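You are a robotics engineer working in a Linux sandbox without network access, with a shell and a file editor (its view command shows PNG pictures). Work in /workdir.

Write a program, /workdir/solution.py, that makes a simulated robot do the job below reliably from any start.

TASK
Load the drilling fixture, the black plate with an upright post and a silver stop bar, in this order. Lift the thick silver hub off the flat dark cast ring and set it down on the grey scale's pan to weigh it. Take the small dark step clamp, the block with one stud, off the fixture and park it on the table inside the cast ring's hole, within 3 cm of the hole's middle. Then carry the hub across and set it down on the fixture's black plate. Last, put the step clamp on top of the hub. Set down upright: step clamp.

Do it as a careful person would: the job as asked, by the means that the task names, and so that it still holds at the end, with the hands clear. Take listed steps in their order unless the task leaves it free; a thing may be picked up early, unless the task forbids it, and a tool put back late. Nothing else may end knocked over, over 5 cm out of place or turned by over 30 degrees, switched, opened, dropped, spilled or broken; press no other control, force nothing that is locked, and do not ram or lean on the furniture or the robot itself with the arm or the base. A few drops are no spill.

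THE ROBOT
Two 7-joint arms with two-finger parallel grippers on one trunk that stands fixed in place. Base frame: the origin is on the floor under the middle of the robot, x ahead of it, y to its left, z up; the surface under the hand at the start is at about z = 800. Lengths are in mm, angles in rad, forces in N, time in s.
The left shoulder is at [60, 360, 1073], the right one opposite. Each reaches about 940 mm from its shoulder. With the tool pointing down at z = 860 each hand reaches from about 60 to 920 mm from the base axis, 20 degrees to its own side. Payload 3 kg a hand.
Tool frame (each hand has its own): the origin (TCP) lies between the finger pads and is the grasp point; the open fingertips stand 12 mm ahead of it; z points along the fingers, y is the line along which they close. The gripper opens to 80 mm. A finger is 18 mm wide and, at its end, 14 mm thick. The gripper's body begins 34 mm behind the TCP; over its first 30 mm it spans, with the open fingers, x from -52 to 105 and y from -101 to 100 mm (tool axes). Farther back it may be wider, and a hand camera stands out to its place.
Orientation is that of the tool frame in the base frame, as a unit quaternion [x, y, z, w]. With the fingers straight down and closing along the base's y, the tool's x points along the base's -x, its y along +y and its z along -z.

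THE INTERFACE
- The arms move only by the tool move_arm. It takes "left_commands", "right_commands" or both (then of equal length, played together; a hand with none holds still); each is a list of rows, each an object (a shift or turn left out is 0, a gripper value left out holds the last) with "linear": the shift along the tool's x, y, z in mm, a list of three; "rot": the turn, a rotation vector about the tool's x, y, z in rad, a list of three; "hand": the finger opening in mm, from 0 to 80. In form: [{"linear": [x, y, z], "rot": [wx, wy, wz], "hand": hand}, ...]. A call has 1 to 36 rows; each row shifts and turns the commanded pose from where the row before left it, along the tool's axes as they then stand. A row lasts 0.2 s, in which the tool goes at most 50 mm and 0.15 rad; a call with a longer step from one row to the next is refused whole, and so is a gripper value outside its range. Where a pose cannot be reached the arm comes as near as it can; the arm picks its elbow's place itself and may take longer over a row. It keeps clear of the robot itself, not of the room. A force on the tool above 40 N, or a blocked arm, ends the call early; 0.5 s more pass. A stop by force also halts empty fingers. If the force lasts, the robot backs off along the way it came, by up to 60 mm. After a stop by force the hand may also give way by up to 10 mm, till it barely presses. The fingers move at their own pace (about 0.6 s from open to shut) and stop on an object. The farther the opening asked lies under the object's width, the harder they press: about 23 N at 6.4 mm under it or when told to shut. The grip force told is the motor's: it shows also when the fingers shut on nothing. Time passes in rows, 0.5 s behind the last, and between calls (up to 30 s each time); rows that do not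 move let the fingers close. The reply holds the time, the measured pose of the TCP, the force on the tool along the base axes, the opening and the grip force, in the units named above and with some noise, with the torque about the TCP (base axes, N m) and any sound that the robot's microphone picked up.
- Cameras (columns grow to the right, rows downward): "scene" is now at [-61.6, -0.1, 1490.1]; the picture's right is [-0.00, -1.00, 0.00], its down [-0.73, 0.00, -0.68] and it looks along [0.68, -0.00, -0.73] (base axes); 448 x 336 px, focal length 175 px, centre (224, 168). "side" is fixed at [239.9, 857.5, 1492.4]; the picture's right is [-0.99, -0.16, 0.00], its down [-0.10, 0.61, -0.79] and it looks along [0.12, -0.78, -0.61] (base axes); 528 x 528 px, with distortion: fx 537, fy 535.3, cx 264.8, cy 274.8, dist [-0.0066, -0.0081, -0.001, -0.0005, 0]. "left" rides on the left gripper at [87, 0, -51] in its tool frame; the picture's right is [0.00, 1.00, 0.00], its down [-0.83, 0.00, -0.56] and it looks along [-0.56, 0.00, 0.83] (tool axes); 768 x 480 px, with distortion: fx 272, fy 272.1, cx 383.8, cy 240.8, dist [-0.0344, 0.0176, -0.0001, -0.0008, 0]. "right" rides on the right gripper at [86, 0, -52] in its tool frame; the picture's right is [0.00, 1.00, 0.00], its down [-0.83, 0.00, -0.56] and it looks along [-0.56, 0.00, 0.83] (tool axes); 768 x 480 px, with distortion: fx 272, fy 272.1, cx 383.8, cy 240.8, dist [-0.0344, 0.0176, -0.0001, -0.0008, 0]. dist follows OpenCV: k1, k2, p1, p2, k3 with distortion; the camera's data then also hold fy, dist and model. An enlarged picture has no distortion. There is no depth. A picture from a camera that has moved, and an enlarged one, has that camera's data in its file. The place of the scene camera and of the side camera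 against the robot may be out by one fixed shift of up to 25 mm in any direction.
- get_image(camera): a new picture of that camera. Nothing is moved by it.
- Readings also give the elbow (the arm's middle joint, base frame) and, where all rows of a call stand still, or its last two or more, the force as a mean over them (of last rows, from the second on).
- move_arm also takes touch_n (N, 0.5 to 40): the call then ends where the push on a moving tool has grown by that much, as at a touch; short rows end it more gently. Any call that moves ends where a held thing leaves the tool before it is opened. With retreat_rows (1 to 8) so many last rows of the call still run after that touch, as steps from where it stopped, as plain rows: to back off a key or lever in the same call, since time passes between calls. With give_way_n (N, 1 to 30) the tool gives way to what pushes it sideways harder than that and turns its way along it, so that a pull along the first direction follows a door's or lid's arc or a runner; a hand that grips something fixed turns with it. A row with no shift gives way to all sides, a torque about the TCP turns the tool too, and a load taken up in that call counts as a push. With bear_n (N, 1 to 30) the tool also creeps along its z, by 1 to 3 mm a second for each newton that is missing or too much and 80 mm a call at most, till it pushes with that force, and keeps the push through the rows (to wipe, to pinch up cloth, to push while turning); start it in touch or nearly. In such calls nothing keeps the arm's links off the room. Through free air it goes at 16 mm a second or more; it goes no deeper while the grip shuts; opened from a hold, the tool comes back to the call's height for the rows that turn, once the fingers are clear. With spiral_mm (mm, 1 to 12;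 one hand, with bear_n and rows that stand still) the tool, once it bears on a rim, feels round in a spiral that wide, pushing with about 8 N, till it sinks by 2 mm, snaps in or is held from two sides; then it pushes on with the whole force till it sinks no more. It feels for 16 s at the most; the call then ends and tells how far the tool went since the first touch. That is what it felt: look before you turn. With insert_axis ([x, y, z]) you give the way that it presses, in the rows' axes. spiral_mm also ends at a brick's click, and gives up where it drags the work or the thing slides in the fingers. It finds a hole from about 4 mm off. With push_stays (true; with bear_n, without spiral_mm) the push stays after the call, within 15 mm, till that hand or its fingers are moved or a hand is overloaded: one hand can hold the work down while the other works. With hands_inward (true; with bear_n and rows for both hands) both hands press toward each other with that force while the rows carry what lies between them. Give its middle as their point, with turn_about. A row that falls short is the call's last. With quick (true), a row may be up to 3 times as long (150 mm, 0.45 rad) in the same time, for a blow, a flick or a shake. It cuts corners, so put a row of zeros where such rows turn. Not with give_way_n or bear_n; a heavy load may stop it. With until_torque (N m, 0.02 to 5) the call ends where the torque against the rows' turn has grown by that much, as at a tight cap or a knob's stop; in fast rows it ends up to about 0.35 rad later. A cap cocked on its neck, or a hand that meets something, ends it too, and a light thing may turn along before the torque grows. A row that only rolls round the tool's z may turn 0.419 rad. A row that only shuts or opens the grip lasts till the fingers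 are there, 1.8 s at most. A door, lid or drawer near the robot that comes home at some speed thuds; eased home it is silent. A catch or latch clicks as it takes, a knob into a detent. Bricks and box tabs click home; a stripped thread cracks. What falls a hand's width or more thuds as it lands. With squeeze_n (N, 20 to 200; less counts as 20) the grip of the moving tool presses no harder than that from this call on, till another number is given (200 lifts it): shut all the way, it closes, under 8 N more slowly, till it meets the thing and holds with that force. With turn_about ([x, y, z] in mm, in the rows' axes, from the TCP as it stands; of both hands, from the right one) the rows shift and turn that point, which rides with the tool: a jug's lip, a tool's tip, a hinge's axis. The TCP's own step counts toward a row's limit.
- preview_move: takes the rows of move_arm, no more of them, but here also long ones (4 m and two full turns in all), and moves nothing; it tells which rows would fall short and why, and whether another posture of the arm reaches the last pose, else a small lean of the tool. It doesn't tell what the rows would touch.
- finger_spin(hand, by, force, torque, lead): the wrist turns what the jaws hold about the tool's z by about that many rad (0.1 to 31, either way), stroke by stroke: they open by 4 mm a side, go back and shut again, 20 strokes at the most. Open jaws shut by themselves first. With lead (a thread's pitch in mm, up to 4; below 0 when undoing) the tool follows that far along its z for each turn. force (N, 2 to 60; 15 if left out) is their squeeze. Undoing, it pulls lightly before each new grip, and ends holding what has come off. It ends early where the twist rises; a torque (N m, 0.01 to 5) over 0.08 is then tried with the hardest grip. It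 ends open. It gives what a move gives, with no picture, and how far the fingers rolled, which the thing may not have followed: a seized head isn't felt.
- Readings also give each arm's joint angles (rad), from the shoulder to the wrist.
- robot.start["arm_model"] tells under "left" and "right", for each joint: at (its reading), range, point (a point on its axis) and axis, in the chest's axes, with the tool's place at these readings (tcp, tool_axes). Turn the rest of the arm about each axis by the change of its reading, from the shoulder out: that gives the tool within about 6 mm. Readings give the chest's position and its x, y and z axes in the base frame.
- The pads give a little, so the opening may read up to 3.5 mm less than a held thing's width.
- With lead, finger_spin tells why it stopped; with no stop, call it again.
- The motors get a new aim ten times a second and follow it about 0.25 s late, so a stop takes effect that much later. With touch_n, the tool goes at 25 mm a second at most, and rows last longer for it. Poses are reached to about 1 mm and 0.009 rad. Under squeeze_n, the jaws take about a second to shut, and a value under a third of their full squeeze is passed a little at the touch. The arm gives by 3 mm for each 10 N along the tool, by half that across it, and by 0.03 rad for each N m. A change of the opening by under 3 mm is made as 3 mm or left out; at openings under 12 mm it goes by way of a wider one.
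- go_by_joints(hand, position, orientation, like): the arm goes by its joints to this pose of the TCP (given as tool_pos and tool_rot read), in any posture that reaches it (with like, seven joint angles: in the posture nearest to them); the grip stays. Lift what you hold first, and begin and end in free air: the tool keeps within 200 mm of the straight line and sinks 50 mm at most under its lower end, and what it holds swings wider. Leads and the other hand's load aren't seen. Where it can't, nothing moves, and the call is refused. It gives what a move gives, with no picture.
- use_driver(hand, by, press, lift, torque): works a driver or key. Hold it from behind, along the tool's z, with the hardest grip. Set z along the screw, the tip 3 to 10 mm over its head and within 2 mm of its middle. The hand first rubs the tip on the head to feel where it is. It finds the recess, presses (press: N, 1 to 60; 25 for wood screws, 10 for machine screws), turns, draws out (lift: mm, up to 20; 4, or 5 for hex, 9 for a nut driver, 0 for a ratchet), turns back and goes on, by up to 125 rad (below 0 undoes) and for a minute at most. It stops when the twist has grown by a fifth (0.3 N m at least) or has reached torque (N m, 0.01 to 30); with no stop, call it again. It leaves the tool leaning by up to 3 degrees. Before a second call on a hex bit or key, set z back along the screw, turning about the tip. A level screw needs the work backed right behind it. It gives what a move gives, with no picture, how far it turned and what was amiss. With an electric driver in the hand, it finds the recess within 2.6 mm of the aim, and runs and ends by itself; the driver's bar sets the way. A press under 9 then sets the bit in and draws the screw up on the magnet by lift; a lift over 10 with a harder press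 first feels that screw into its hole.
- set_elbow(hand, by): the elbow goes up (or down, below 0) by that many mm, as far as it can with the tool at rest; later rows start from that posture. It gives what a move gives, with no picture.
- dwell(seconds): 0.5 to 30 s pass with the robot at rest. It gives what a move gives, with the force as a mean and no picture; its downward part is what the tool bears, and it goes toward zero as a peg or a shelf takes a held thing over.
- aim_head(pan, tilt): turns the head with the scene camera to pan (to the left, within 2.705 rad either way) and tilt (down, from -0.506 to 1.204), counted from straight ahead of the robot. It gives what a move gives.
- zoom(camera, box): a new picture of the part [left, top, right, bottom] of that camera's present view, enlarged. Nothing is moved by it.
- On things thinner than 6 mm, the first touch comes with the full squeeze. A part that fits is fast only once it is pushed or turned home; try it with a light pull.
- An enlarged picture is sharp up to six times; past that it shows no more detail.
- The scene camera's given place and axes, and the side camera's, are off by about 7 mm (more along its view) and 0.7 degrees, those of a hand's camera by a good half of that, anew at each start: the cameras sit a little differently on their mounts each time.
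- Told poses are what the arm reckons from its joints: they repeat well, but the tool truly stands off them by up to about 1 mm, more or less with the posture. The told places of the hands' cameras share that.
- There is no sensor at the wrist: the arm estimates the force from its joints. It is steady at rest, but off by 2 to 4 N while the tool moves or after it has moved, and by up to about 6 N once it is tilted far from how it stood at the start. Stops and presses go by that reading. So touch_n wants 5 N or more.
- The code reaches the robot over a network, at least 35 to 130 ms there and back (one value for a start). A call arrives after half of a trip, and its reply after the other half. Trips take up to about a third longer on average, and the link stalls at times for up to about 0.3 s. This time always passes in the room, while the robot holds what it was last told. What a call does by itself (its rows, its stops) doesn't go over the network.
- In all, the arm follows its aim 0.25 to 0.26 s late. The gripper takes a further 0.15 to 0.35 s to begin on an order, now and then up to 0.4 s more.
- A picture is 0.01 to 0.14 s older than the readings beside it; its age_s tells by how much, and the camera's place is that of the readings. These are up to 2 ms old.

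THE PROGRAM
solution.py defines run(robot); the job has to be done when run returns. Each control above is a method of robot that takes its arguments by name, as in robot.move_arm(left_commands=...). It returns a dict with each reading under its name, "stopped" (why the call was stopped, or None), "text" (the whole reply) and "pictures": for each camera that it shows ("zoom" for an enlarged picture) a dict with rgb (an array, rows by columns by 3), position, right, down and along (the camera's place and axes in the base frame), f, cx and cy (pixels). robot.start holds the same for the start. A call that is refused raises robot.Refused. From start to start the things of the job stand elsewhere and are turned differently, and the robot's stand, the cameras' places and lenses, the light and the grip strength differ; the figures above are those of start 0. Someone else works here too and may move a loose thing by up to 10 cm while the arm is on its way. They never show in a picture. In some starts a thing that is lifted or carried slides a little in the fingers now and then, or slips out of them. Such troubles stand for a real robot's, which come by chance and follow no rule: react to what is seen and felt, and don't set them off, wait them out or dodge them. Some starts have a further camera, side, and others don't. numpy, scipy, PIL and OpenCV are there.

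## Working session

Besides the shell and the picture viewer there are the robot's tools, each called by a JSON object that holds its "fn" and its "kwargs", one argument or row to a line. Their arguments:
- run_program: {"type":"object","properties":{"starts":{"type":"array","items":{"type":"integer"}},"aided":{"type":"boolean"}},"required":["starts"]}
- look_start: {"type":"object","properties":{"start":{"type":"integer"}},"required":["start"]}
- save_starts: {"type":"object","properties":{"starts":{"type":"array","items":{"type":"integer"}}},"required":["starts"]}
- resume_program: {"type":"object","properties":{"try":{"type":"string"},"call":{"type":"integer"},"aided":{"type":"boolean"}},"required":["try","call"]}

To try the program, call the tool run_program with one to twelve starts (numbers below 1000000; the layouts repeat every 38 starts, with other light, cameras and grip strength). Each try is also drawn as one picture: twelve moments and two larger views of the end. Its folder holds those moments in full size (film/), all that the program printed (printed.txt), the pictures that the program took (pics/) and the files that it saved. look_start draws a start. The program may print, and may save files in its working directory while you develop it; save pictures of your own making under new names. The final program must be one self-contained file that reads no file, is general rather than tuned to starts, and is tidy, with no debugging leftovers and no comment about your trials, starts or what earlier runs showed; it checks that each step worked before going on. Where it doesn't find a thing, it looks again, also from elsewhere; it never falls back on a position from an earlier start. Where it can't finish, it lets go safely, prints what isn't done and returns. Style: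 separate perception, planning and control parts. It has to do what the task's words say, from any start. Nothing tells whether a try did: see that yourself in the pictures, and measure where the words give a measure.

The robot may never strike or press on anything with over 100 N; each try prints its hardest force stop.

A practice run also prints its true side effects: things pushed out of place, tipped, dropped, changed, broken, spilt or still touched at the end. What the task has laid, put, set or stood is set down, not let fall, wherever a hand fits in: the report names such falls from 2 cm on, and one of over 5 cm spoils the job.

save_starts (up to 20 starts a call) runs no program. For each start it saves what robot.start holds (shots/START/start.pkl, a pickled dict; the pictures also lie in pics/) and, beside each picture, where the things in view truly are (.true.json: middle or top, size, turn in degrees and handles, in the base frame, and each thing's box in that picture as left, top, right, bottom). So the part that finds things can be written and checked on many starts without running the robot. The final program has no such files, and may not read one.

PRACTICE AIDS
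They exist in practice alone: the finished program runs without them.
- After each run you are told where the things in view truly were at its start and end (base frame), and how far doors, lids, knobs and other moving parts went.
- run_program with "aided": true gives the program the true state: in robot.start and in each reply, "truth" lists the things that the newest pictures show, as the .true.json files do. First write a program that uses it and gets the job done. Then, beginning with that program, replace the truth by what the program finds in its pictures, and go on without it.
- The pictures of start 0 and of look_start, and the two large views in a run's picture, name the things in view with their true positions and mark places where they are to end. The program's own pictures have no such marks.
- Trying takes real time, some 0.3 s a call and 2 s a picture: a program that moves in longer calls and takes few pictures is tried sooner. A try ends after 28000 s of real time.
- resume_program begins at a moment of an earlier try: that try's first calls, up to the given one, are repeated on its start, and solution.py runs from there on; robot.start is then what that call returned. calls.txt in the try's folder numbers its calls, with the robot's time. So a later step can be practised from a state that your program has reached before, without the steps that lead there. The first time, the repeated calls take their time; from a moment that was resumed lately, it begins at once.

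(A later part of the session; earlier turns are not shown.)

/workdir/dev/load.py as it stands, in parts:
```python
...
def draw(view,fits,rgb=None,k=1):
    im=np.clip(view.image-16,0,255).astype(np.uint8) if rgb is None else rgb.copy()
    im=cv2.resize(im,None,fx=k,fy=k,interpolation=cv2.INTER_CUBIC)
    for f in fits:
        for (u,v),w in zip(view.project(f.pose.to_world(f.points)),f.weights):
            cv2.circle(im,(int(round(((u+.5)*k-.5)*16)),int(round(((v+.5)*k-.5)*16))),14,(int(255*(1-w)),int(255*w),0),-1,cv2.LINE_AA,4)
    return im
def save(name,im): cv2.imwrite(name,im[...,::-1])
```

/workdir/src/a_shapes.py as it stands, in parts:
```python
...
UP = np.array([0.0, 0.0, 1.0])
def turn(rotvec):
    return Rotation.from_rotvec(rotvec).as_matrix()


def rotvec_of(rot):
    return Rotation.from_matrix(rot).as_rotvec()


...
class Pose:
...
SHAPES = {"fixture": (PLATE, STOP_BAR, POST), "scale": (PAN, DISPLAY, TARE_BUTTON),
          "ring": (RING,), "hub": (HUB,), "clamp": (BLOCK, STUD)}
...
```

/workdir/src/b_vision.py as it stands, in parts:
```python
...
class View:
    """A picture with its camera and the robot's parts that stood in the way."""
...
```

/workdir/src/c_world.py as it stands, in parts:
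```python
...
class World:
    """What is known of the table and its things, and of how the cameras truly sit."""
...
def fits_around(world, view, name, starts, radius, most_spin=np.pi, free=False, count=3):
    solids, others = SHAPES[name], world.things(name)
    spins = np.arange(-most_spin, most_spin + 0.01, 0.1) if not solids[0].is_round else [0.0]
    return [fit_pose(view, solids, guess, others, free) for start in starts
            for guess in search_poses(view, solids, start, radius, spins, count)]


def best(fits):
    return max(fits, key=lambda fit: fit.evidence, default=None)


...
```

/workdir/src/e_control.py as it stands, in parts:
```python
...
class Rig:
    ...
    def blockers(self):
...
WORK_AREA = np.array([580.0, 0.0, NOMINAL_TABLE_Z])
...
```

```bash
cd /workdir; cat src/c_world.py src/d_plan.py
```

```text
# =============================================================================================
# Perception: where things are
# =============================================================================================

SURE_MATCH, LEAST_MATCH, LEAST_SHOWN = 0.78, 0.6, 0.25
CARRIED = ("hub", "clamp")
TIPPED = [Pose(20 * UP, turn([0, s * np.pi / 2, 0])) for s in (1, -1)] + [
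    Pose(40 * UP, turn([s * np.pi / 2, 0, 0])) for s in (1, -1)]
CLUTTER_HEIGHT = 60.0                 # assumed for whatever else stands on the table


class World:
    """What is known of the table and its things, and of how the cameras truly sit."""

    def __init__(self):
        self.mount_errors = {camera: np.zeros(6) for camera in ("left", "right", "scene")}
        self.table_z = NOMINAL_TABLE_Z
        self.table_corners = None
        self.poses = {}
        self.clutter = []

    def things(self, without=None):
        return [Body(SHAPES[name], pose) for name, pose in self.poses.items() if name != without]

    def obstacles(self, without=None):
        return self.things(without) + self.clutter

    def top(self):
        return max([self.table_z + POST.z1] + [b.points()[:, 2].max() for b in self.obstacles()])

    def ground(self, points, without, margin=0.0):
        """Height of the highest top under each point, with everything wider by a margin."""
        heights = np.full(points.shape[:-1], self.table_z)
        for body in self.obstacles(without):
            local = body.pose.to_local(points)
            for solid in body.solids:
                under = solid.side_distance(local) < margin
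                heights[under] = np.maximum(heights[under], body.pose.pos[2] + solid.z1)
        return heights

    def rest_height(self, name, pose):
        return float(self.ground(pose.to_world(skin(SHAPES[name][:1])), name, -3.0).max())

    def levels(self, name):
        """The heights at which a thing can stand."""
        if name not in CARRIED:
            return [self.table_z]
        return [self.table_z] + [b.pose.pos[2] + b.solids[0].z1 for b in self.things(name)]

    def inside_table(self, points):
        """How far each point lies inside the table's edge."""
        sides = unit(np.roll(self.table_corners, -1, axis=0) - self.table_corners)
        inward = sides[:, ::-1] * [-1, 1]
        return (points[..., :2] @ inward.T - (self.table_corners * inward).sum(axis=1)).min(axis=-1)


def is_found(fit):
    return fit.match >= LEAST_MATCH and fit.shown >= LEAST_SHOWN


def is_possible(world, view, name, fit):
    """Whether the pose keeps out of the table and the other things, as far as the view can tell."""
    points = Body(SHAPES[name], fit.pose).points()
    room = min([points[:, 2].min() - world.table_z]
               + [body.distance(points).min() for body in world.things(name)])
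    return room > -0.025 * np.linalg.norm(fit.pose.pos - view.pose.pos)


def fits_around(world, view, name, starts, radius, most_spin=np.pi, free=False, count=3):
    solids, others = SHAPES[name], world.things(name)
    spins = np.arange(-most_spin, most_spin + 0.01, 0.1) if not solids[0].is_round else [0.0]
    return [fit_pose(view, solids, guess, others, free) for start in starts
            for guess in search_poses(view, solids, start, radius, spins, count)]


def best(fits):
    return max(fits, key=lambda fit: fit.evidence, default=None)


def settle(world, view, name, fit):
    """Stand a fit upright on what carries it, unless the picture speaks against that."""
    eye, upright = view.pose.pos, fit.pose.levelled()
    options = [replace(fit, match=fit.match - 0.08)]
    for z in world.levels(name) if fit.pose.tilt < 0.5 else []:
        pose = Pose(eye + (upright.pos - eye) * (z - eye[2]) / (upright.pos[2] - eye[2]),
                    upright.rot)
        if abs(world.rest_height(name, pose) - z) < 3:
            options.append(fit_pose(view, SHAPES[name], pose, world.things(name)))
    return best(options)


def locate(world, view, name, radius):
    """The pose of a thing within a radius of its last known place, or None."""
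    last, free = world.poses[name], name in CARRIED

    def search(starts, *limits):
        fits = fits_around(world, view, name, starts, *limits, free=free)
        return [fit for fit in fits if is_found(fit) and is_possible(world, view, name, fit)]

    fits = search([last], 12.0, 0.2)
    if not fits or best(fits).match < SURE_MATCH:
        fits += search([last.levelled().at_height(z) for z in world.levels(name)], radius)
    if not fits and name == "clamp":
        fits = search([Pose(last.pos).at_height(world.table_z + 12) @ p for p in TIPPED], radius)
    if not fits:
        return None
    pose = (settle(world, view, name, best(fits)) if free else best(fits)).pose
    return pose.unspun() if SHAPES[name][0].is_round else pose


def is_gone(world, view, name):
    """Whether the view shows the thing's last known place, and the thing is not there."""
    pose = world.poses[name]
    fit = fit_pose(view, SHAPES[name], pose, world.things(name))
    shifted = gap(fit.pose.pos, pose.pos) > 3 + 0.006 * np.linalg.norm(pose.pos - view.pose.pos)
    return fit.shown >= LEAST_SHOWN and (fit.match < LEAST_MATCH or shifted)


def locate_held(world, view, name, expected):
    """The pose of a thing in the fingers, where it may have slid down, or None."""
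    solids, others = SHAPES[name], world.things(name)
    guesses = [match_edges(view, solids, expected.moved(-drop * UP), others, 3.0)
               for drop in np.arange(0.0, 30.0, 2.0)]
    fit = best(fit_pose(view, solids, guess.pose, others, free=True)
               for guess in (best(guesses), guesses[0]))
    return fit.pose if is_found(fit) else None


def discover(world, view, around, radius):
    """Look all over a view for those of the large things that are not yet known."""
    for name, z in (("fixture", 0.0), ("scale", 0.0), ("hub", RING.z1), ("ring", 0.0)):
        if name in world.poses or (name == "ring" and "hub" not in world.poses):
            continue
        middle, reach = (world.poses["hub"].pos, 60.0) if name == "ring" else (around, radius)
        start = Pose(middle).at_height(world.table_z + z)
        rough = best(fits_around(world, view, name, [start], reach, count=6))
        fit = fit_pose(view, SHAPES[name], rough.pose, world.things(name), free=True)
        if is_found(fit) and fit.shown > 0.4 and fit.pose.tilt < 0.15:
            world.poses[name] = rough.pose


def calibrate(world, views):
    """Find how the cameras truly sit, with the things' poses, from what several views share."""
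    sightings = [(view, name, fit) for view in views for name, pose in world.poses.items()
                 for fit in fits_around(world, view, name, [pose], 60.0, 0.1, free=True, count=1)]
    for slack in (3.0, 1.5, 1.2):
        adjust(world, [s for s in sightings if is_found(s[2]) and s[2].shown > 0.35])
        sightings = [(view, name, match_edges(view, SHAPES[name], world.poses[name],
                                              world.things(name), slack))
                     for view, name, _ in sightings]
    return {view.camera for view, _, fit in sightings if is_found(fit)}


def adjust(world, sightings):
    """Least squares over the mounts, the things' places and the table's height."""
    cameras, poses = list(world.mount_errors), dict(world.poses)
    spread = np.array([[15.0] * 3 + [0.01] * 3 if camera == "scene" else [2.7] * 3 + [0.006] * 3
                       for camera in cameras])

    def unpack(x):
        errors = dict(zip(cameras, x[1:19].reshape(3, 6) * spread))
        rise = NOMINAL_TABLE_Z + 2.0 * x[0] - world.table_z
        moves = x[19:].reshape(-1, 3) * [50.0, 50.0, 0.1]
        return errors, rise, {name: pose.moved([dx, dy, rise], spin * UP)
                              for (name, pose), (dx, dy, spin) in zip(poses.items(), moves)}

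    def residuals(x):
        errors, _, placed = unpack(x)
        parts = [x]
        for view, name, fit in sightings:
            pixels = view.project(placed[name].to_world(fit.points),
                                  view.pose_with(errors[view.camera]))
            misses = (pixels * fit.normals).sum(axis=1) - fit.offsets
            parts.append(misses * np.sqrt(fit.weights * 20 / len(misses)))
        return np.concatenate(parts)

    start = np.zeros(19 + 3 * len(poses))
    start[1:19] = (np.array([world.mount_errors[camera] for camera in cameras]) / spread).ravel()
    errors, rise, placed = unpack(least_squares(residuals, start, loss="soft_l1", max_nfev=12).x)
    world.mount_errors.update(errors)
    world.poses.update(placed)
    world.table_z += rise


def map_table(world, view):
    """Find the table's edge by its colour, and whatever else stands on it."""
    cell = 4.0
    middle = np.mean([pose.pos for pose in world.poses.values()], axis=0)[:2]
    low, high = middle - 800, middle + 800
    image, covered = view.from_above(low, high, world.table_z, cell)
    points = level_grid(low, high, world.table_z, cell)
    hidden = np.zeros(covered.shape, bool)
    hidden[covered] = np.any([body.hides(points[covered], view.pose.pos)
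                              for body in world.things() + view.blockers], axis=0)
    bare = covered & ~ndimage.binary_dilation(hidden, iterations=3)
    near = np.linalg.norm(points[..., :2] - middle, axis=-1) < 250
    offset = image - np.median(image[bare & near], axis=0)
    brightness = offset.mean(axis=-1)
    tint = np.linalg.norm(offset - brightness[..., None], axis=-1)
    top = bare & (tint < 0.3) & (brightness > -0.6)
    patches, _ = ndimage.label(ndimage.binary_opening(top, iterations=2))
    table = patches == np.bincount(patches[near & (patches > 0)]).argmax()
    world.table_corners = cv2.convexHull(points[table][:, :2].astype(np.float32))[:, 0]
    strange = ndimage.binary_opening(bare & ~top & (world.inside_table(points) > 15))
    patches, count = ndimage.label(ndimage.binary_closing(strange, iterations=3))
    world.clutter = []
    for patch in (points[patches == k + 1][:, :2].astype(np.float32) for k in range(count)):
        (x, y), (length, width), angle = cv2.minAreaRect(patch)
        if min(length, width) > 12:
            block = Solid(0, 0, length / 2 + 8, width / 2 + 8, 0, CLUTTER_HEIGHT)
            world.clutter.append(Body((block,), Pose(np.array([x, y, world.table_z]),
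                                                     turn(np.radians(angle) * UP))))


# =============================================================================================
# Planning: the steps, how to hold a thing, and the way to carry it
# =============================================================================================

SIDES = {"left": 1.0, "right": -1.0}
SHOULDER = np.array([60.0, 360.0, 1073.0])
WRIST_TO_TCP, MOST_STRETCH = 207.0, 785.0
MIDDLE_YAW, YAW_RANGE = 1.2, 2.25     # of the wrist's travel; the middle lies outward
LEAST_ROOM, AMPLE_ROOM = 3.0, 20.0    # between the hand and anything else
CARRY_CLEARANCE = 12.0                # under a carried thing
TABLE_MARGIN = 70.0


@dataclass(frozen=True)
class Grip:
    """Finger openings for one thing: to come and go, to hold, and as read while it is held."""
    loose: float
    tight: float
    least: float
    most: float
    play: float             # how far the thing may slide down before it needs a new grip


GRIPS = {"hub": Grip(loose=10, tight=80, least=28, most=40, play=7),
         "clamp": Grip(loose=36, tight=0, least=13, most=22, play=11)}


@dataclass(frozen=True)
class Step:
    words: str
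    thing: str
    support: str
    place: np.ndarray       # of the thing's foot, in the support's frame
    leeway: float

    def goal(self, world):
        return world.poses[self.support].to_world(self.place)

    def is_done(self, world):
        pose, goal = world.poses[self.thing], self.goal(world)
        return (gap(pose.pos, goal) < self.leeway and abs(pose.pos[2] - goal[2]) < 5
                and pose.tilt < 0.08)


def hub_seat():
    """The place nearest the plate's middle where the hub stays clear of the bar and the post."""
    spots = level_grid((-60, -60), (60, 60), PLATE.z1, 1.0).reshape(-1, 3)
    room = np.minimum(STOP_BAR.side_distance(spots), POST.side_distance(spots)) - HUB.corner
    spots = spots[room >= 8]
    return spots[np.linalg.norm(spots, axis=1).argmin()]


STEPS = (Step("weigh the hub on the scale", "hub", "scale", PAN_MIDDLE, 25),
         Step("park the clamp in the ring's hole", "clamp", "ring", np.zeros(3), 20),
         Step("set the hub on the fixture's plate", "hub", "fixture", hub_seat(), 20),
         Step("put the clamp on the hub", "clamp", "hub", HUB.z1 * UP, 15))


def tool_down(yaw, lean=0.0):
    """Fingers down; at no yaw the hand's camera is on the robot's side."""
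    return turn(yaw * UP) @ np.diag([-1.0, 1.0, -1.0]) @ turn([0.0, lean, 0.0])


def yaw_of(tool):
    return float(np.arctan2(-tool.rot[0, 1], tool.rot[1, 1]))


def middle_yaw(hand):
    return -SIDES[hand] * MIDDLE_YAW


def stretch(hand, positions, rot=tool_down(0.0)):
    wrist = positions - WRIST_TO_TCP * rot[:, 2]
    return np.linalg.norm(wrist - SHOULDER * [1, SIDES[hand], 1], axis=-1)


def reaches(hand, tool):
    twist = (yaw_of(tool) - middle_yaw(hand) + np.pi) % (2 * np.pi) - np.pi
    return stretch(hand, tool.pos, tool.rot) < MOST_STRETCH and abs(twist) < YAW_RANGE


def park_pose(hand):
    """Out of the head's view of the table and of the other arm's way."""
    return Pose(np.array([380.0, SIDES[hand] * 500.0, 1180.0]), tool_down(0.0))


def travel_height(world):
    return world.top() + 35.0


def lookouts(world, hand, targets):
    """Tool poses that show up to three places to the hand's camera, each from another side."""
    poses = []
    for target, (yaw, lean) in zip(cycle(targets), ((0.0, 0.5), (1.5, 0.15), (-0.9, 0.3))):
        rot = tool_down(-SIDES[hand] * yaw, lean)
        eye, sight = rot @ HAND_CAMERA.pos, rot @ HAND_CAMERA.rot[:, 2]
        z = travel_height(world) + 25.0
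        tool = Pose(target + sight * (z + eye[2] - target[2]) / sight[2] - eye, rot)
        inward = unit((SHOULDER * [1, SIDES[hand], 1] - tool.pos) * [1, 1, 0])
        poses.append(tool.moved(inward * max(stretch(hand, tool.pos, rot) - 740.0, 0.0)))
    return poses


def backed_off(tool, z):
    """The tool drawn up to a height, in the plane between its fingers."""
    way = UP - tool.rot[2, 1] * tool.rot[:, 1]
    return tool.moved(way * (z - tool.pos[2]) / way[2])


def holds(name):
    """The ways to hold a thing: tool poses in its frame, each with a price."""
    for spin in np.arange(24) * np.pi / 12:
        if name == "hub":
            yield Pose((HUB.z1 - 5.0) * UP, tool_down(spin)), 0.0
            continue
        for lean in (0.0, 0.22, -0.22, 0.44, -0.44, 0.66, -0.66):
            fingertip = 12 * np.cos(lean) + 9 * abs(np.sin(lean))
            tool = Pose(np.array([STUD.x, STUD.y, BLOCK.z1 + fingertip + 3.5]),
                        tool_down(spin, lean))
            yield tool, 15 * abs(lean) + 4 * abs(np.sin(spin))


def hand_room(world, name, tool):
    """Least distance from the hand, opened for a thing, to everything but that thing."""
    points = Body(HAND_BODY + fingers(GRIPS[name].loose), tool).points()
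    points = points[points[:, 2] < world.top() + AMPLE_ROOM]
    return min([AMPLE_ROOM, points[:, 2].min() - world.table_z]
               + [body.distance(points).min() for body in world.obstacles(name)])


@dataclass(frozen=True)
class Transfer:
    """One pick and set-down; with a spot, the thing only gets that far."""
    hand: str
    hold: Pose
    place: Pose             # of the tool, at the set-down
    spot: np.ndarray = None


def transfers(world, name, goal, spot=None):
    """The ways to bring a thing upright to a goal in one go, the best first."""
    pose = world.poses[name]
    rated = []
    for hold, price in holds(name):
        tools = pose @ hold, Pose(goal, pose.levelled().rot) @ hold
        hands = [hand for hand in SIDES if all(reaches(hand, tool) for tool in tools)]
        if not hands or abs(tools[0].rot[2, 1]) > 0.5 or tools[0].rot[2, 2] > -0.5:
            continue
        room = min(hand_room(world, name, tool) for tool in tools)
        for hand in hands if room >= LEAST_ROOM else []:
            strain = (max(stretch(hand, tool.pos, tool.rot) for tool in tools) / 50
                      + 2 * abs(yaw_of(tools[0])))
            rated.append((price + strain - room, Transfer(hand, hold, tools[1], spot)))
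    return [transfer for _, transfer in sorted(rated, key=lambda pair: pair[0])]


def rest_spots(world, name, pose, radius, room):
    """Places round a pose where the thing would stand level, with room about it."""
    spots = level_grid(pose.pos - radius, pose.pos + radius, 0.0, radius / 25).reshape(-1, 3)
    spots = spots[world.inside_table(spots) > TABLE_MARGIN + SHAPES[name][0].half_y]
    foot = skin(SHAPES[name][:1], 10.0)
    foot = spots[:, None] + foot[foot[:, 2] == 0] @ pose.levelled().rot.T
    spots[:, 2] = world.ground(foot, name).min(axis=1)
    return spots[world.ground(foot, name, room).max(axis=1) < spots[:, 2] + 1]


def refuge(world, name, pose, goals):
    """The place where a badly held thing is soonest put down; a goal nearby is preferred."""
    spots = np.vstack([*goals, rest_spots(world, name, pose, 125.0, 8.0)])
    ways = np.linalg.norm(spots - pose.pos, axis=1) + 2 * np.maximum(spots[:, 2] - pose.pos[2], 0)
    ways[:len(goals)] -= 25.0
    return spots[ways.argmin()]


def plan_transfers(world, step):
    """Transfers for a step, the best first: straight there, else to a spot on the table."""
    name, pose, goal = step.thing, world.poses[step.thing], step.goal(world)
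    yield from transfers(world, name, goal)
    for room in (20.0, 8.0):
        spots = rest_spots(world, name, Pose((pose.pos + goal) / 2, pose.rot), 250.0, room)
        serves = [[np.maximum(stretch(hand, spots + 50 * UP), stretch(hand, end + 50 * UP))
                   for hand in SIDES] for end in (pose.pos, goal)]
        spots = spots[(np.min(serves, axis=1).max(axis=0) < MOST_STRETCH - 10)
                      & (spots[:, 2] < world.table_z + 1)]
        ways = 2 * np.linalg.norm(spots - pose.pos, axis=1) + np.linalg.norm(spots - goal, axis=1)
        for spot in spots[np.argsort(ways)[:40:5]]:
            yield from transfers(world, name, spot, spot)[:3]


def load_points(name, tool, held):
    """Points on the hand and the thing in it."""
    hand = HAND_BODY + fingers(GRIPS[name].most)
    return np.vstack([tool.to_world(skin(hand)), (tool @ held).to_world(skin(SHAPES[name], 4.0))])


def righting(world, name, tool, held):
    """Tool poses that raise a tilted thing clear of what is under it and turn it upright."""
    thing = tool @ held
    upright = rotvec_of(thing.levelled().rot @ thing.rot.T)
    poses = [tool.moved(0.0, share * upright) for share in np.linspace(0, 1, 7)]
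    points = np.vstack([load_points(name, pose, held) for pose in poses])
    rise = (world.ground(points, name, 4.0) - points[:, 2]).max() + CARRY_CLEARANCE / 2
    return [pose.moved(max(rise, 0.0) * UP) for pose in poses]


def touching_heights(world, name, load, low, high, cell):
    """For each cell of a grid, the height at which the load would touch something."""
    load = load[load[:, 2] < world.top() - world.table_z]
    pad = int(np.abs(load[:, :2]).max() / cell) + 2
    grid = level_grid(low - pad * cell, high + pad * cell, world.table_z, cell)
    ground = world.ground(grid, name, 3.0).astype(np.float32)
    rows, cols = np.array(ground.shape) - 2 * pad
    load = load[np.argsort(load[:, 2])]
    cells, lowest = np.unique(np.rint(load[:, :2] / cell).astype(int) + pad, axis=0,
                              return_index=True)
    heights = np.zeros((rows, cols), np.float32)
    for (i, j), z in zip(cells, load[lowest, 2].astype(np.float32)):
        np.maximum(heights, ground[i:i + rows, j:j + cols] - z, out=heights)
    return heights


def cheapest_path(costs, start, end):
    """Cells of the cheapest way through a grid of costs per length."""
    index = np.arange(costs.size).reshape(costs.shape)
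    pairs = [(index[:-1], index[1:], 1.0), (index[:, :-1], index[:, 1:], 1.0),
             (index[:-1, :-1], index[1:, 1:], 2 ** 0.5), (index[:-1, 1:], index[1:, :-1], 2 ** 0.5)]
    a, b = (np.concatenate([pair[k].ravel() for pair in pairs]) for k in (0, 1))
    lengths = np.concatenate([np.full(pair[0].size, pair[2]) for pair in pairs])
    graph = sparse.csr_matrix((lengths * (costs.flat[a] + costs.flat[b]), (a, b)),
                              shape=(costs.size,) * 2)
    _, towards_end = dijkstra(graph, False, index[tuple(end)], return_predecessors=True)
    path = [index[tuple(start)]]
    while towards_end[path[-1]] >= 0:
        path.append(towards_end[path[-1]])
    return np.unravel_index(path, costs.shape)


def plan_route(world, name, hand, tool, held, goal):
    """Places for the held thing that lead to just above its goal, low and clear all the way."""
    cell = 2.0
    start = (tool @ held).pos
    low = start - cell * np.ceil((np.maximum(start - goal, 0) + 200) / cell)
    high = low + cell * (np.ceil((np.maximum(start, goal) + 200 - low) / cell) + 0.5)
    grid = level_grid(low, high, start[2], cell)
    floor = touching_heights(world, name, load_points(name, tool, held) - start, low, high, cell)
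    near = [ndimage.maximum_filter(floor, int(2 * margin / cell) + 1) for margin in (6, 12, 24)]
    floor = np.where(near[1] - floor < 26, near[1], floor)
    fall = floor + CARRY_CLEARANCE - world.ground(grid, name)
    costs = 1 + (fall / 20) ** 2 + sum(np.maximum(top - floor, 0) for top in near) / 25
    costs += 100 * (world.inside_table(grid) < TABLE_MARGIN)
    costs += 100 * (stretch(hand, grid + tool.pos - start, tool.rot) > MOST_STRETCH)
    path = cheapest_path(costs, *(np.rint((p - low)[:2] / cell).astype(int) for p in (start, goal)))
    places = grid[path]
    places[-1, :2] = goal[:2]
    needed = ndimage.grey_closing(floor[path], 25, mode="nearest") + CARRY_CLEARANCE
    apart = np.abs(lengths_along(places)[:, None] - lengths_along(places))
    ramps = (needed - 3 * np.maximum(apart - 10, 0)).max(axis=1)
    places[:, 2] = np.maximum(ramps, start[2] - 3 * apart[0])
    return np.vstack([start, places])


def lengths_along(places):
    return np.concatenate([[0.0], np.linalg.norm(np.diff(places, axis=0), axis=1).cumsum()])


def first_leg(places, length, step):
    """Evenly spaced places along the first of some equal legs of a route."""
    along = lengths_along(places)
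    end = along[-1] / max(round(along[-1] / length), 1)
    marks = np.linspace(0, end, int(end / step) + 2)[1:]
    return np.stack([np.interp(marks, along, places[:, k]) for k in range(3)], axis=1)
```

```bash
cd /workdir; cat src/e_control.py; cat dev/wrap.py dev/build.sh dev/sub.py
```

```text
# =============================================================================================
# Control: the robot's arms and cameras
# =============================================================================================

MOST_ROWS = 36
FLYING_STEP, CARRYING_STEP, FEELING_STEP = 42.0, 14.0, 2.5    # mm a row
TURNING_STEP = 0.13                                           # rad a row


class Rig:
    """Moves and pictures in terms of poses in the base frame."""

    def __init__(self, robot, mount_errors):
        self.robot, self.mount_errors = robot, mount_errors
        self.readings = dict(robot.start)
        self.head_view = None

    def call(self, control, **arguments):
        reply = getattr(self.robot, control)(**arguments)
        self.readings.update(reply)
        return reply

    def tool(self, hand):
        return Pose(np.array(self.readings[f"{hand}_tool_pos"], float),
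                    Rotation.from_quat(self.readings[f"{hand}_tool_rot"]).as_matrix())

    def opening(self, hand):
        return self.readings[f"{hand}_width"]

    def upward_force(self, hand):
        return self.readings[f"{hand}_force"][2]

    def rows(self, hand, targets, step, turning=TURNING_STEP):
        """Rows that lead through some poses; the wrist turns within its travel."""
        middle = tool_down(middle_yaw(hand))
        poses = [self.tool(hand)]
        for target in targets:
            start = poses[-1]
            first, last = (rotvec_of(middle.T @ pose.rot) for pose in (start, target))
            count = max(np.linalg.norm(target.pos - start.pos) / step,
                        np.linalg.norm(last - first) / turning)
            poses += [Pose(start.pos + share * (target.pos - start.pos),
                           middle @ turn(first + share * (last - first)))
                      for share in np.linspace(0, 1, int(count) + 2)[1:]]
        changes = [before.inverse() @ after for before, after in zip(poses, poses[1:])]
        return [{"linear": c.pos.tolist(), "rot": rotvec_of(c.rot).tolist()} for c in changes]

    def move(self, hand, targets, step, opening=None, **guards):
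        """Go through some poses; returns why the move was stopped, or None."""
        rows = self.rows(hand, targets, step)
        if opening is not None:
            rows[0]["hand"] = opening
        for k in range(0, len(rows), MOST_ROWS):
            reply = self.call("move_arm", **{f"{hand}_commands": rows[k:k + MOST_ROWS]}, **guards)
            if reply["stopped"]:
                return reply["stopped"]
        return None

    def set_fingers(self, hand, opening):
        self.call("move_arm", **{f"{hand}_commands": [{"hand": opening}]})

    def can_follow(self, hand, targets):
        reply = self.robot.preview_move(**{f"{hand}_commands": self.rows(hand, targets, 200, 0.5)})
        return "fall short" not in reply["text"]

    def blockers(self):
        parts = []
        for hand, side in SIDES.items():
            tool, elbow = self.tool(hand), np.array(self.readings[f"{hand}_elbow"], float)
            parts += [Body(HAND_BODY + fingers(self.opening(hand)), tool),
                      rod(tool.to_world(-WRIST_TO_TCP * UP), elbow, 70.0),
                      rod(elbow, SHOULDER * [1, side, 1], 70.0)]
        return parts

    def look(self, camera):
        picture = self.call("get_image", camera=camera)["pictures"][camera]
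        return View(camera, picture, self.blockers(), self.mount_errors)

    def aim_head(self, pan, tilt):
        self.call("aim_head", pan=pan, tilt=tilt)
        self.head_view = self.look("scene")

    def look_from_head(self, point, width):
        """An enlarged picture of a field so wide round a point."""
        size = self.head_view.size
        half = size / 2 * min(width / self.head_view.mm_per_pixel(point) / size[0], 1.0)
        middle = np.clip(self.head_view.project(point), half, size - half)
        corners = [int(round(c)) for c in (*(middle - half), *(middle + half))]
        picture = self.call("zoom", camera="scene", box=corners)["pictures"]["zoom"]
        return View("scene", picture, self.blockers(), self.mount_errors)


# =============================================================================================
# Control: the job
# =============================================================================================

WORK_AREA = np.array([580.0, 0.0, NOMINAL_TABLE_Z])
HEAD_TILT = 0.86
SEARCH_RADIUS = 150.0
ATTEMPTS = 8
LEG, MOST_LEGS = 130.0, 24            # a carried thing is looked at after each leg


class Mishap(Exception):
    """Something did not go as planned; the step may be tried again."""


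class Stuck(Exception):
    """The job cannot go on."""


class Job:
    def __init__(self, robot):
        self.world = World()
        self.rig = Rig(robot, self.world.mount_errors)
        self.grasped = None           # hand and thing, from closing the grip till its release

    # ---- Free moves ----

    def rise(self, hand):
        tool, z = self.rig.tool(hand), travel_height(self.world)
        if tool.pos[2] < z - 5 and self.rig.move(hand, [backed_off(tool, z)], 20.0):
            raise Mishap("the hand caught on something as it rose")

    def park(self, hand):
        if np.linalg.norm(self.rig.tool(hand).pos - park_pose(hand).pos) > 20:
            self.rise(hand)
            if self.rig.move(hand, [park_pose(hand)], FLYING_STEP):
                raise Mishap("the arm was stopped on its way aside")

    def park_both(self):
        for hand in sorted(SIDES, key=lambda h: -SIDES[h] * self.rig.tool(h).pos[1]):
            self.park(hand)

    def make_way_for(self, hand):
        self.park(next(other for other in SIDES if other != hand))

    def fly(self, hand, target, opening):
        """Bring one hand to a pose above all things."""
        self.make_way_for(hand)
        self.rise(hand)
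        if self.rig.move(hand, [target], FLYING_STEP, opening):
            raise Mishap("the arm was stopped on its way")

    def descend(self, hand, target):
        above = backed_off(target, self.rig.tool(hand).pos[2])
        if self.rig.move(hand, [above, target], 10.0, touch_n=10):
            raise Mishap("the hand touched something on its way down")
        if np.linalg.norm(self.rig.tool(hand).pos - target.pos) > 5:
            raise Mishap("the hand fell short of its aim")

    # ---- Looking ----

    def survey(self):
        """Find all the things, and from them how the cameras sit."""
        world, rig = self.world, self.rig
        self.park_both()
        for pan, side, width in ((0.0, 0, 1150), (0.0, -280, 750), (0.0, 280, 750),
                                 (-0.5, -450, 1150), (0.5, 450, 1150)):
            rig.aim_head(pan, HEAD_TILT)
            views = [rig.look_from_head(WORK_AREA + [0, side, 0], width)]
            discover(world, views[0], WORK_AREA + [0, side, 0], 0.45 * width)
            if len(world.poses) == 4:
                break
        else:
            missing = sorted(set(SHAPES) - set(world.poses) - {"clamp"})
            raise Stuck("could not find the " + " or the ".join(missing))
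        fixture = world.poses["fixture"].pos
        for hand in SIDES:
            nearer = min((world.poses[name].pos for name in ("scale", "hub")),
                         key=lambda place: stretch(hand, place))
            for tool in lookouts(world, hand, [fixture, nearer, (fixture + nearer) / 2]):
                self.fly(hand, tool, 10)
                views.append(rig.look(hand))
        if calibrate(world, views) != set(world.mount_errors):
            raise Stuck("the cameras do not agree on where the things are")
        world.poses["clamp"] = world.poses["fixture"].moved(PLATE.z1 * UP)
        self.find("clamp", [view for view in views if view.camera != "scene"][::3])

    def other_views(self, name):
        """Pictures of a thing's surroundings from elsewhere, each with how far to search it."""
        place = self.world.poses[name].pos
        self.park_both()
        yield self.rig.look_from_head(place, 500.0), SEARCH_RADIUS
        hand = min(SIDES, key=lambda hand: stretch(hand, place))
        for tool in lookouts(self.world, hand, [place]):
            self.fly(hand, tool, 10)
            yield self.rig.look(hand), SEARCH_RADIUS
        self.park_both()
        for shift in ((0, -250, 0), (0, 250, 0)):
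            yield self.rig.look_from_head(place + shift, 700.0), 3 * SEARCH_RADIUS

    def find(self, name, views):
        """Bring a thing's pose up to date from these views, or failing them from elsewhere."""
        for view, radius in chain(((view, SEARCH_RADIUS) for view in views),
                                  self.other_views(name)):
            pose = locate(self.world, view, name, radius)
            if pose is not None:
                self.world.poses[name] = pose
                return
        raise Stuck(f"could not find the {name}")

    def review(self):
        """With the arms aside, see that all is where it was, and map what else is about."""
        self.park_both()
        middle = np.mean([pose.pos for pose in self.world.poses.values()], axis=0)
        view = self.rig.look_from_head(middle + [60, 0, 0], 1000.0)
        for name in self.world.poses:
            if is_gone(self.world, view, name):
                self.find(name, [])
        map_table(self.world, view)

    def watch_support(self, view, name):
        """While carrying: follow the support if it has been moved."""
        if is_gone(self.world, view, name):
            pose = locate(self.world, view, name, SEARCH_RADIUS)
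            if pose is None:
                view = self.rig.look_from_head(self.world.poses[name].pos, 600.0)
                pose = locate(self.world, view, name, SEARCH_RADIUS)
            if pose is None and is_gone(self.world, view, name):
                return False
            self.world.poses[name] = pose or self.world.poses[name]
        return True

    # ---- Handling ----

    def choose(self, step):
        """The best transfer that the arm can make."""
        z = travel_height(self.world)
        for transfer in islice(plan_transfers(self.world, step), 40):
            pick = self.world.poses[step.thing] @ transfer.hold
            self.make_way_for(transfer.hand)
            if self.rig.can_follow(transfer.hand, [backed_off(pick, z), pick, transfer.place]):
                return transfer
        raise Stuck(f"found no way to take hold of the {step.thing} and bring it there")

    def is_holding(self):
        hand, name = self.grasped
        return GRIPS[name].least < self.rig.opening(hand) < GRIPS[name].most

    def pick(self, name, transfer):
        """Close in on a thing, looking from far and from near, and take hold of it."""
        world, hand = self.world, transfer.hand
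        aim = world.poses[name] @ transfer.hold
        self.fly(hand, backed_off(aim, travel_height(world)), GRIPS[name].loose)
        for height, leeway in ((45.0, 12.0), (0.0, 5.0)):
            pose = locate(world, self.rig.look(hand), name, SEARCH_RADIUS)
            if pose is None:
                raise Mishap(f"the {name} is not in sight")
            world.poses[name], shift = pose, world.poses[name].distance_to(pose)
            aim = pose @ transfer.hold
            if shift > leeway or hand_room(world, name, aim) < LEAST_ROOM / 2:
                raise Mishap(f"the {name} is not where it was")
            self.descend(hand, backed_off(aim, aim.pos[2] + height))
        self.grasped = hand, name
        self.rig.set_fingers(hand, GRIPS[name].tight)
        if not self.is_holding():
            raise Mishap(f"the fingers missed the {name}")

    def carry(self, step, transfer):
        """Bring the held thing low over the table to just above where it is to stand.

        A thing that has slid far in the fingers, or has met something, goes to the nearest
        place where it can stand instead. Returns that place.
        """
        world, rig, (hand, name) = self.world, self.rig, self.grasped
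        spot, in_trouble = transfer.spot, False
        held = rig.tool(hand).inverse() @ world.poses[name]
        targets = [rig.tool(hand).moved(CARRY_CLEARANCE * UP)]
        for _ in range(MOST_LEGS):
            stopped = rig.move(hand, targets, CARRYING_STEP)
            if not self.is_holding():
                world.poses[name] = rig.tool(hand) @ held
                raise Mishap(f"the {name} slipped out of the fingers")
            view, tool = rig.look(hand), rig.tool(hand)
            thing = world.poses[name] = locate_held(world, view, name, tool @ held) or tool @ held
            held = tool.inverse() @ thing
            slid = np.linalg.norm((held @ transfer.hold).pos) > GRIPS[name].play
            astray = spot is None and not self.watch_support(view, step.support)
            goal = step.goal(world) if spot is None else spot
            if (slid or stopped or astray) and not in_trouble:
                goal = spot = refuge(world, name, thing, [] if astray else [goal])
                in_trouble = True
            if thing.tilt > 0.1:
                targets = righting(world, name, tool, held)
            elif gap(thing.pos, goal) > 2.5:
                route = plan_route(world, name, hand, tool, held, goal)
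                targets = [tool.moved(p - thing.pos) for p in first_leg(route, LEG, CARRYING_STEP)]
            else:
                return goal
        raise Mishap(f"the {name} did not get to its place")

    def lower(self, depth):
        """Lower the held thing by about so much, till something bears it; returns how far."""
        hand, _ = self.grasped
        start, force = self.rig.tool(hand), self.rig.upward_force(hand)
        sag = 0.3 * max(-force, 0.0)
        if depth > 25:
            self.rig.move(hand, [start.moved((10 - depth) * UP)], 10.0, touch_n=8)
        for beyond in (4.0, 8.0, 12.0):
            stopped = self.rig.move(hand, [start.moved(-(depth + sag + beyond) * UP)],
                                    FEELING_STEP, touch_n=8)
            if stopped or self.rig.upward_force(hand) > force + 15:
                break
        return start.pos[2] - self.rig.tool(hand).pos[2]

    def deliver(self, step, transfer):
        """Carry the held thing, and let go only once it stands at the height of its place."""
        name = step.thing
        for _ in range(3):
            goal, start = self.carry(step, transfer), self.world.poses[name]
            self.world.poses[name] = start.moved(-self.lower(start.pos[2] - goal[2]) * UP)
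            if not self.is_holding():
                raise Mishap(f"the {name} slipped out of the fingers")
            if abs(self.world.poses[name].pos[2] - goal[2]) < 6:
                return self.release()
        raise Mishap(f"something is in the {name}'s place")

    def release(self):
        hand, name = self.grasped
        self.rig.set_fingers(hand, GRIPS[name].loose)
        self.grasped = None
        self.rise(hand)

    def let_go(self):
        """Put down whatever is held where it is, and take the hands up."""
        if self.grasped:
            name = self.grasped[1]
            if self.is_holding():
                pose = self.world.poses[name]
                self.lower(max(pose.pos[2] - self.world.rest_height(name, pose), 0.0))
            self.release()
        for hand in SIDES:
            self.rise(hand)

    # ---- The steps ----

    def work(self, step):
        """Do one step; it counts once the thing has been set down and is seen in its place."""
        self.review()
        for _ in range(ATTEMPTS):
            transfer = self.choose(step)
            try:
                self.pick(step.thing, transfer)
                self.deliver(step, transfer)
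                self.find(step.thing, [self.rig.look(transfer.hand)])
                if step.is_done(self.world):
                    return
            except Mishap as mishap:
                print(f"{step.words}: {mishap}")
                self.let_go()
                self.find(step.thing, [self.rig.look(transfer.hand)])
        raise Stuck(f"too many attempts to {step.words}")


def run(robot):
    job, todo = Job(robot), list(STEPS)
    try:
        job.survey()
        while todo:
            job.work(todo[0])
            print("done:", todo.pop(0).words)
        job.review()
        todo = [step for step in STEPS[-2:] if not step.is_done(job.world)]
    except (Stuck, Mishap, robot.Refused) as reason:
        print("giving up:", reason)
        with suppress(Mishap, robot.Refused):
            job.let_go()
            job.park_both()
    for step in todo:
        print("not done:", step.words)


# ---- dev wrapper ----
_run=run
def run(robot):
    import sys,pickle,time,traceback,builtins
    np.set_printoptions(precision=1,suppress=True,linewidth=200)
    log=open('log.txt','w'); rec=[]; truth={}; T0=time.time(); J=[None]; now=[0]
    NAMES={'drilling fixture':'fixture','parts scale':'scale','cast ring blank':'ring','aluminium hub':'hub','step clamp':'clamp','spare chuck jaw':'jaw'}
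    HH={'fixture':70,'scale':9,'ring':8,'hub':30,'clamp':25,'jaw':20}
    def L(*a): builtins.print('%6.1f'%now[0],*a,file=log,flush=True)
    def watch(r):
        t=r.get('truth')
        if t is None: return
        for o in (t['things'] if isinstance(t,dict) else t):
            k=NAMES.get(o['name'])
            if k:
                v=(np.array(o['centre'])-HH[k]*UP,o['yaw'],o['tilt'])
                if k not in truth or np.linalg.norm(v[0]-truth[k][0])>1.5 or abs(v[1]-truth[k][1])>2 or abs(v[2]-truth[k][2])>1: L('      >>',k,v)
                truth[k]=v
    def err(k,p):
        if p is None: return 'None'
        if k not in truth: return str(p.pos)
        yaw=np.degrees(np.arctan2(p.rot[1,0],p.rot[0,0]))+90-truth[k][1]
        return 'err%s yaw%.1f tilt%.1f/%d'%(p.pos-truth[k][0],(yaw+180)%360-180 if k not in('hub','ring') else 0,np.degrees(p.tilt),truth[k][2])
    class W:
        start=robot.start; Refused=robot.Refused
        def __getattr__(s,n):
            def f(**kw):
                r=getattr(robot,n)(**kw); now[0]=r.get('t',now[0])
                if n=='move_arm':
                    h='left' if 'left_commands' in kw else 'right'
                    L('  move',h,len(kw[h+'_commands']),r[h+'_tool_pos'],'F',r[h+'_force'],'w',r[h+'_width'],r[h+'_grip_force'],kw.get('touch_n',''),r['stopped'] or '')
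                elif n=='preview_move':
                    if 'fall short' in r['text']: L('  preview',r['text'][:300])
                else: L('  '+n,kw)
                watch(r)
                if r.get('pictures'):
                    w=J[0].world
                    rec.append(dict(t=now[0],call=n,kw=kw,reply={k:v for k,v in r.items() if k not in('text','truth')},truth=dict(truth),errs=dict(w.mount_errors),table_z=w.table_z,poses={k:(p.pos,p.rot) for k,p in w.poses.items()},grasped=J[0].grasped))
                    L('    pic',len(rec)-1)
                return r
            return f
    G=globals()
    def wrapf(n,show):
        f=G[n]
        def g(*a,**k):
            t=time.process_time(); r=f(*a,**k); s=show(r,*a)
            if s: L('   ',n,s,'%.1fs'%(time.process_time()-t))
            return r
        G[n]=g
    def q(w,v,n,p):
        if p is None: return ''
        f=match_edges(v,SHAPES[n],p,w.things(n),1.2); return 'm%.2f s%.2f'%(f.match,f.shown)
    wrapf('locate',lambda r,w,v,n,*a:'%s %s %s %s'%(v.camera,n,err(n,r),q(w,v,n,r)))
    wrapf('locate_held',lambda r,w,v,n,e:'%s %s %s change%s'%(n,err(n,r),q(w,v,n,r),None if r is None else r.pos-e.pos))
    wrapf('is_gone',lambda r,w,v,n:'%s %s %s %s'%(v.camera,n,r,q(w,v,n,w.poses[n])))
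    wrapf('discover',lambda r,w,*a:' '.join(k+err(k,p) for k,p in w.poses.items()))
    wrapf('calibrate',lambda r,w,*a:' '.join(k+' '+err(k,p) for k,p in w.poses.items()))
    wrapf('map_table',lambda r,w,*a:str([(b.pose.pos[:2]-w.poses['fixture'].pos[:2],round(b.solids[0].half_x),round(b.solids[0].half_y)) for b in w.clutter]))
    wrapf('refuge',lambda r,*a:str(r))
    wrapf('righting',lambda r,*a:str(r[-1].pos))
    i0=Job.__init__
    def init(s,r): J[0]=s; i0(s,r)
    Job.__init__=init
    c0=Job.choose
    def choose(s,st):
        t=c0(s,st); p=s.world.poses[st.thing]@t.hold
        L('CHOOSE',st.words,t.hand,'yaw %.2f lean %.2f room %.1f'%(yaw_of(p),np.arcsin(p.rot[2,0]),hand_room(s.world,st.thing,p)),t.spot); return t
    Job.choose=choose
    def P(*a): L('PRINT',*a); builtins.print(*a)
    G['print']=P
    watch(robot.start)
    try: _run(W())
    except Exception: L(traceback.format_exc()); builtins.print(traceback.format_exc()[-900:])
    finally:
        builtins.print('sim %.0fs real %.0fs cpu %.0fs pics %d'%(now[0],time.time()-T0,time.process_time(),len(rec)))
        pickle.dump(rec,open('rec.pkl','wb'))
#!/bin/bash
cd /workdir; cat src/*.py > solution.py; [ "$1" = dev ] && cat dev/wrap.py >> solution.py; wc -l solution.py; python -c "exec(open('solution.py').read())"
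def sub(p,pairs):
    s=open(p).read()
    for a,b in pairs:
        if isinstance(a,tuple):
            i=s.index(a[0]); j=s.index(a[1],i); s=s[:i]+b+s[j:]
        else:
            assert a in s,(p,a); s=s.replace(a,b)
    open(p,'w').write(s)
```

```bash
cd /workdir; cat dev/load.py; cat dev/t4.py; ls runs | tr '\n' ' '; ls runs/012_start30 runs/012_start30/pics | head -30; ls shots | tr '\n' ' '
```

```text
import pickle,glob,sys,time
exec(''.join(open(f).read() for f in sorted(glob.glob('/workdir/src/*.py'))))
NAMES={'fixture':'drilling fixture','scale':'parts scale','ring':'cast ring blank','hub':'aluminium hub','clamp':'step clamp'}
HH={'fixture':70,'scale':9,'ring':8,'hub':30,'clamp':25}
def true_poses(d):
    out={}
    for k,n in NAMES.items():
        if n in d['truth']:
            c,y,t=d['truth'][n]; out[k]=Pose(np.array(c,float)-HH[k]*UP,turn(np.radians(y-90)*UP))
    return out
def mkview(d,errs):
    bl=[Body(HAND_BODY+fingers(d['width'][h]),Pose(*d['tool'][h])) for h in ('left','right')]
    return View(d['cam'],d['pic'],bl,errs)
def zero(): return {c:np.zeros(6) for c in('left','right','scene')}
def draw(view,fits,rgb=None,k=1):
    im=np.clip(view.image-16,0,255).astype(np.uint8) if rgb is None else rgb.copy()
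    im=cv2.resize(im,None,fx=k,fy=k,interpolation=cv2.INTER_CUBIC)
    for f in fits:
        for (u,v),w in zip(view.project(f.pose.to_world(f.points)),f.weights):
            cv2.circle(im,(int(round(((u+.5)*k-.5)*16)),int(round(((v+.5)*k-.5)*16))),14,(int(255*(1-w)),int(255*w),0),-1,cv2.LINE_AA,4)
    return im
def save(name,im): cv2.imwrite(name,im[...,::-1])
exec(open('/workdir/dev/load.py').read())
np.set_printoptions(precision=1,suppress=True,linewidth=200)
def err(k,p,T): 
    e=p.pos-T[k].pos; r=np.degrees(rotvec_of(p.rot@T[k].rot.T))
    return '%s%s%s'%(k[:3],e,'' if k in('hub','ring') else '%.1f'%r[2])
for run in sys.argv[1:]:
    D=pickle.load(open(run+'/data.pkl','rb')); w=World()
    t=time.time()
    head=mkview([d for d in D if d['tag']=='all'][0],w.mount_errors); T=true_poses([d for d in D if d['tag']=='all'][0])
    discover(w,head,np.array([560.,0,800]),520)
    print(run,'%.1fs'%(time.time()-t),' '.join(err(k,p,T) for k,p in w.poses.items()))
    t=time.time()
    cams=calibrate(w,[head]+[mkview(d,w.mount_errors) for d in D if d['tag']=='cal'])
    print('   cal %.1fs'%(time.time()-t),' '.join(err(k,p,T) for k,p in w.poses.items()),cams)
    w.poses['clamp']=T['clamp']
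    t=time.time(); map_table(w,head)
    print('   map %.1fs'%(time.time()-t),w.table_corners.min(0),w.table_corners.max(0),[(b.pose.pos[:2]-T['fixture'].pos[:2],round(b.solids[0].half_x),round(b.solids[0].half_y)) for b in w.clutter],w.inside_table(T['fixture'].pos))
    pickle.dump((w.mount_errors,w.table_z,{k:(p.pos,p.rot) for k,p in w.poses.items()}),open(run+'/cal.pkl','wb'))
003_start0 004_start0 005_start0 006_start0 006_start3 006_start5 006_start7 007_start1 007_start10 007_start11 007_start2 007_start4 007_start6 007_start8 007_start9 008_start0 009_start0 010_start12 010_start13 010_start14 010_start15 010_start16 010_start17 010_start18 010_start2 010_start5 010_start9 011_start19 012_start20 012_start21 012_start22 012_start23 012_start24 012_start25 012_start26 012_start27 012_start28 012_start29 012_start30 012_start31 runs/012_start30:
calls.txt
film
film.png
log.txt
pics
printed.txt
rec.pkl
solution.py

runs/012_start30/pics:
000_left.json
000_left.png
000_right.json
000_right.png
000_scene.json
000_scene.png
000_side.json
000_side.png
005_scene.json
005_scene.png
006_zoom.json
006_zoom.png
009_left.json
009_left.png
011_left.json
011_left.png
014_left.json
014_left.png
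018_right.json
0 1 10 11 12 13 14 15 16 17 18 19 2 20 21 22 23 24 25 26 27 28 29 3 30 31 32 33 34 35 36 37 4 5 6 7 8 9 
```

```bash
cd /workdir; cat > dev/rec.py <<'E'
exec(open('/workdir/dev/load.py').read())
np.set_printoptions(precision=1,suppress=True,linewidth=200)
class FakeRig(Rig):
    def __init__(s,reply,errs): s.readings=reply; s.mount_errors=errs
def recview(R,i,errs):
    rd={}
    for d in R[:i+1]: rd.update(d['reply'])
    d=R[i]; key=list(d['reply']['pictures'])[0]
    if d['call'] in('zoom','get_image'): key='zoom' if d['call']=='zoom' else d['kw']['camera']
    return View('scene' if key=='zoom' else key,d['reply']['pictures'][key],FakeRig(rd,errs).blockers(),errs)
def tposes(d): return {k:Pose(v[0],turn(np.radians(v[1]-90)*UP)) for k,v in d['truth'].items() if k in SHAPES}
def recworld(d):
    w=World(); w.mount_errors.update(d['errs']); w.table_z=d['table_z']; w.poses={k:Pose(*p) for k,p in d['poses'].items()}; return w
def err(k,p,T):
    if p is None: return k+' None'
    e=p.pos-T[k].pos; r=np.degrees(rotvec_of(p.rot@T[k].rot.T))
    return '%s%s%s'%(k[:3],e,'' if k in('hub','ring') else '%.1f'%r[2])
E
cat > dev/t8.py <<'E'
exec(open('/workdir/dev/rec.py').read())
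R=pickle.load(open('runs/012_start30/rec.pkl','rb'))
i=[k for k,d in enumerate(R) if d['call']=='zoom'][0]
w=World(); v=recview(R,i,w.mount_errors); T=tposes(R[i])
w.poses['fixture']=best(fits_around(w,v,'fixture',[Pose(WORK_AREA)],517,count=6)).pose
fits=fits_around(w,v,'scale',[Pose(WORK_AREA)],517,count=6)
for f in fits: print(err('scale',f.pose,T),'m%.2f s%.2f e%.1f'%(f.match,f.shown,f.evidence))
save('m1.png',draw(v,fits,k=2))
E
python dev/t8.py
```

```text
Traceback (most recent call last):
  File "/workdir/dev/t8.py", line 4, in <module>
    w=World(); v=recview(R,i,w.mount_errors); T=tposes(R[i])
                 ~~~~~~~^^^^^^^^^^^^^^^^^^^^
  File "<string>", line 10, in recview
  File "<string>", line 1020, in blockers
  File "<string>", line 975, in tool
KeyError: 'left_tool_pos'
```

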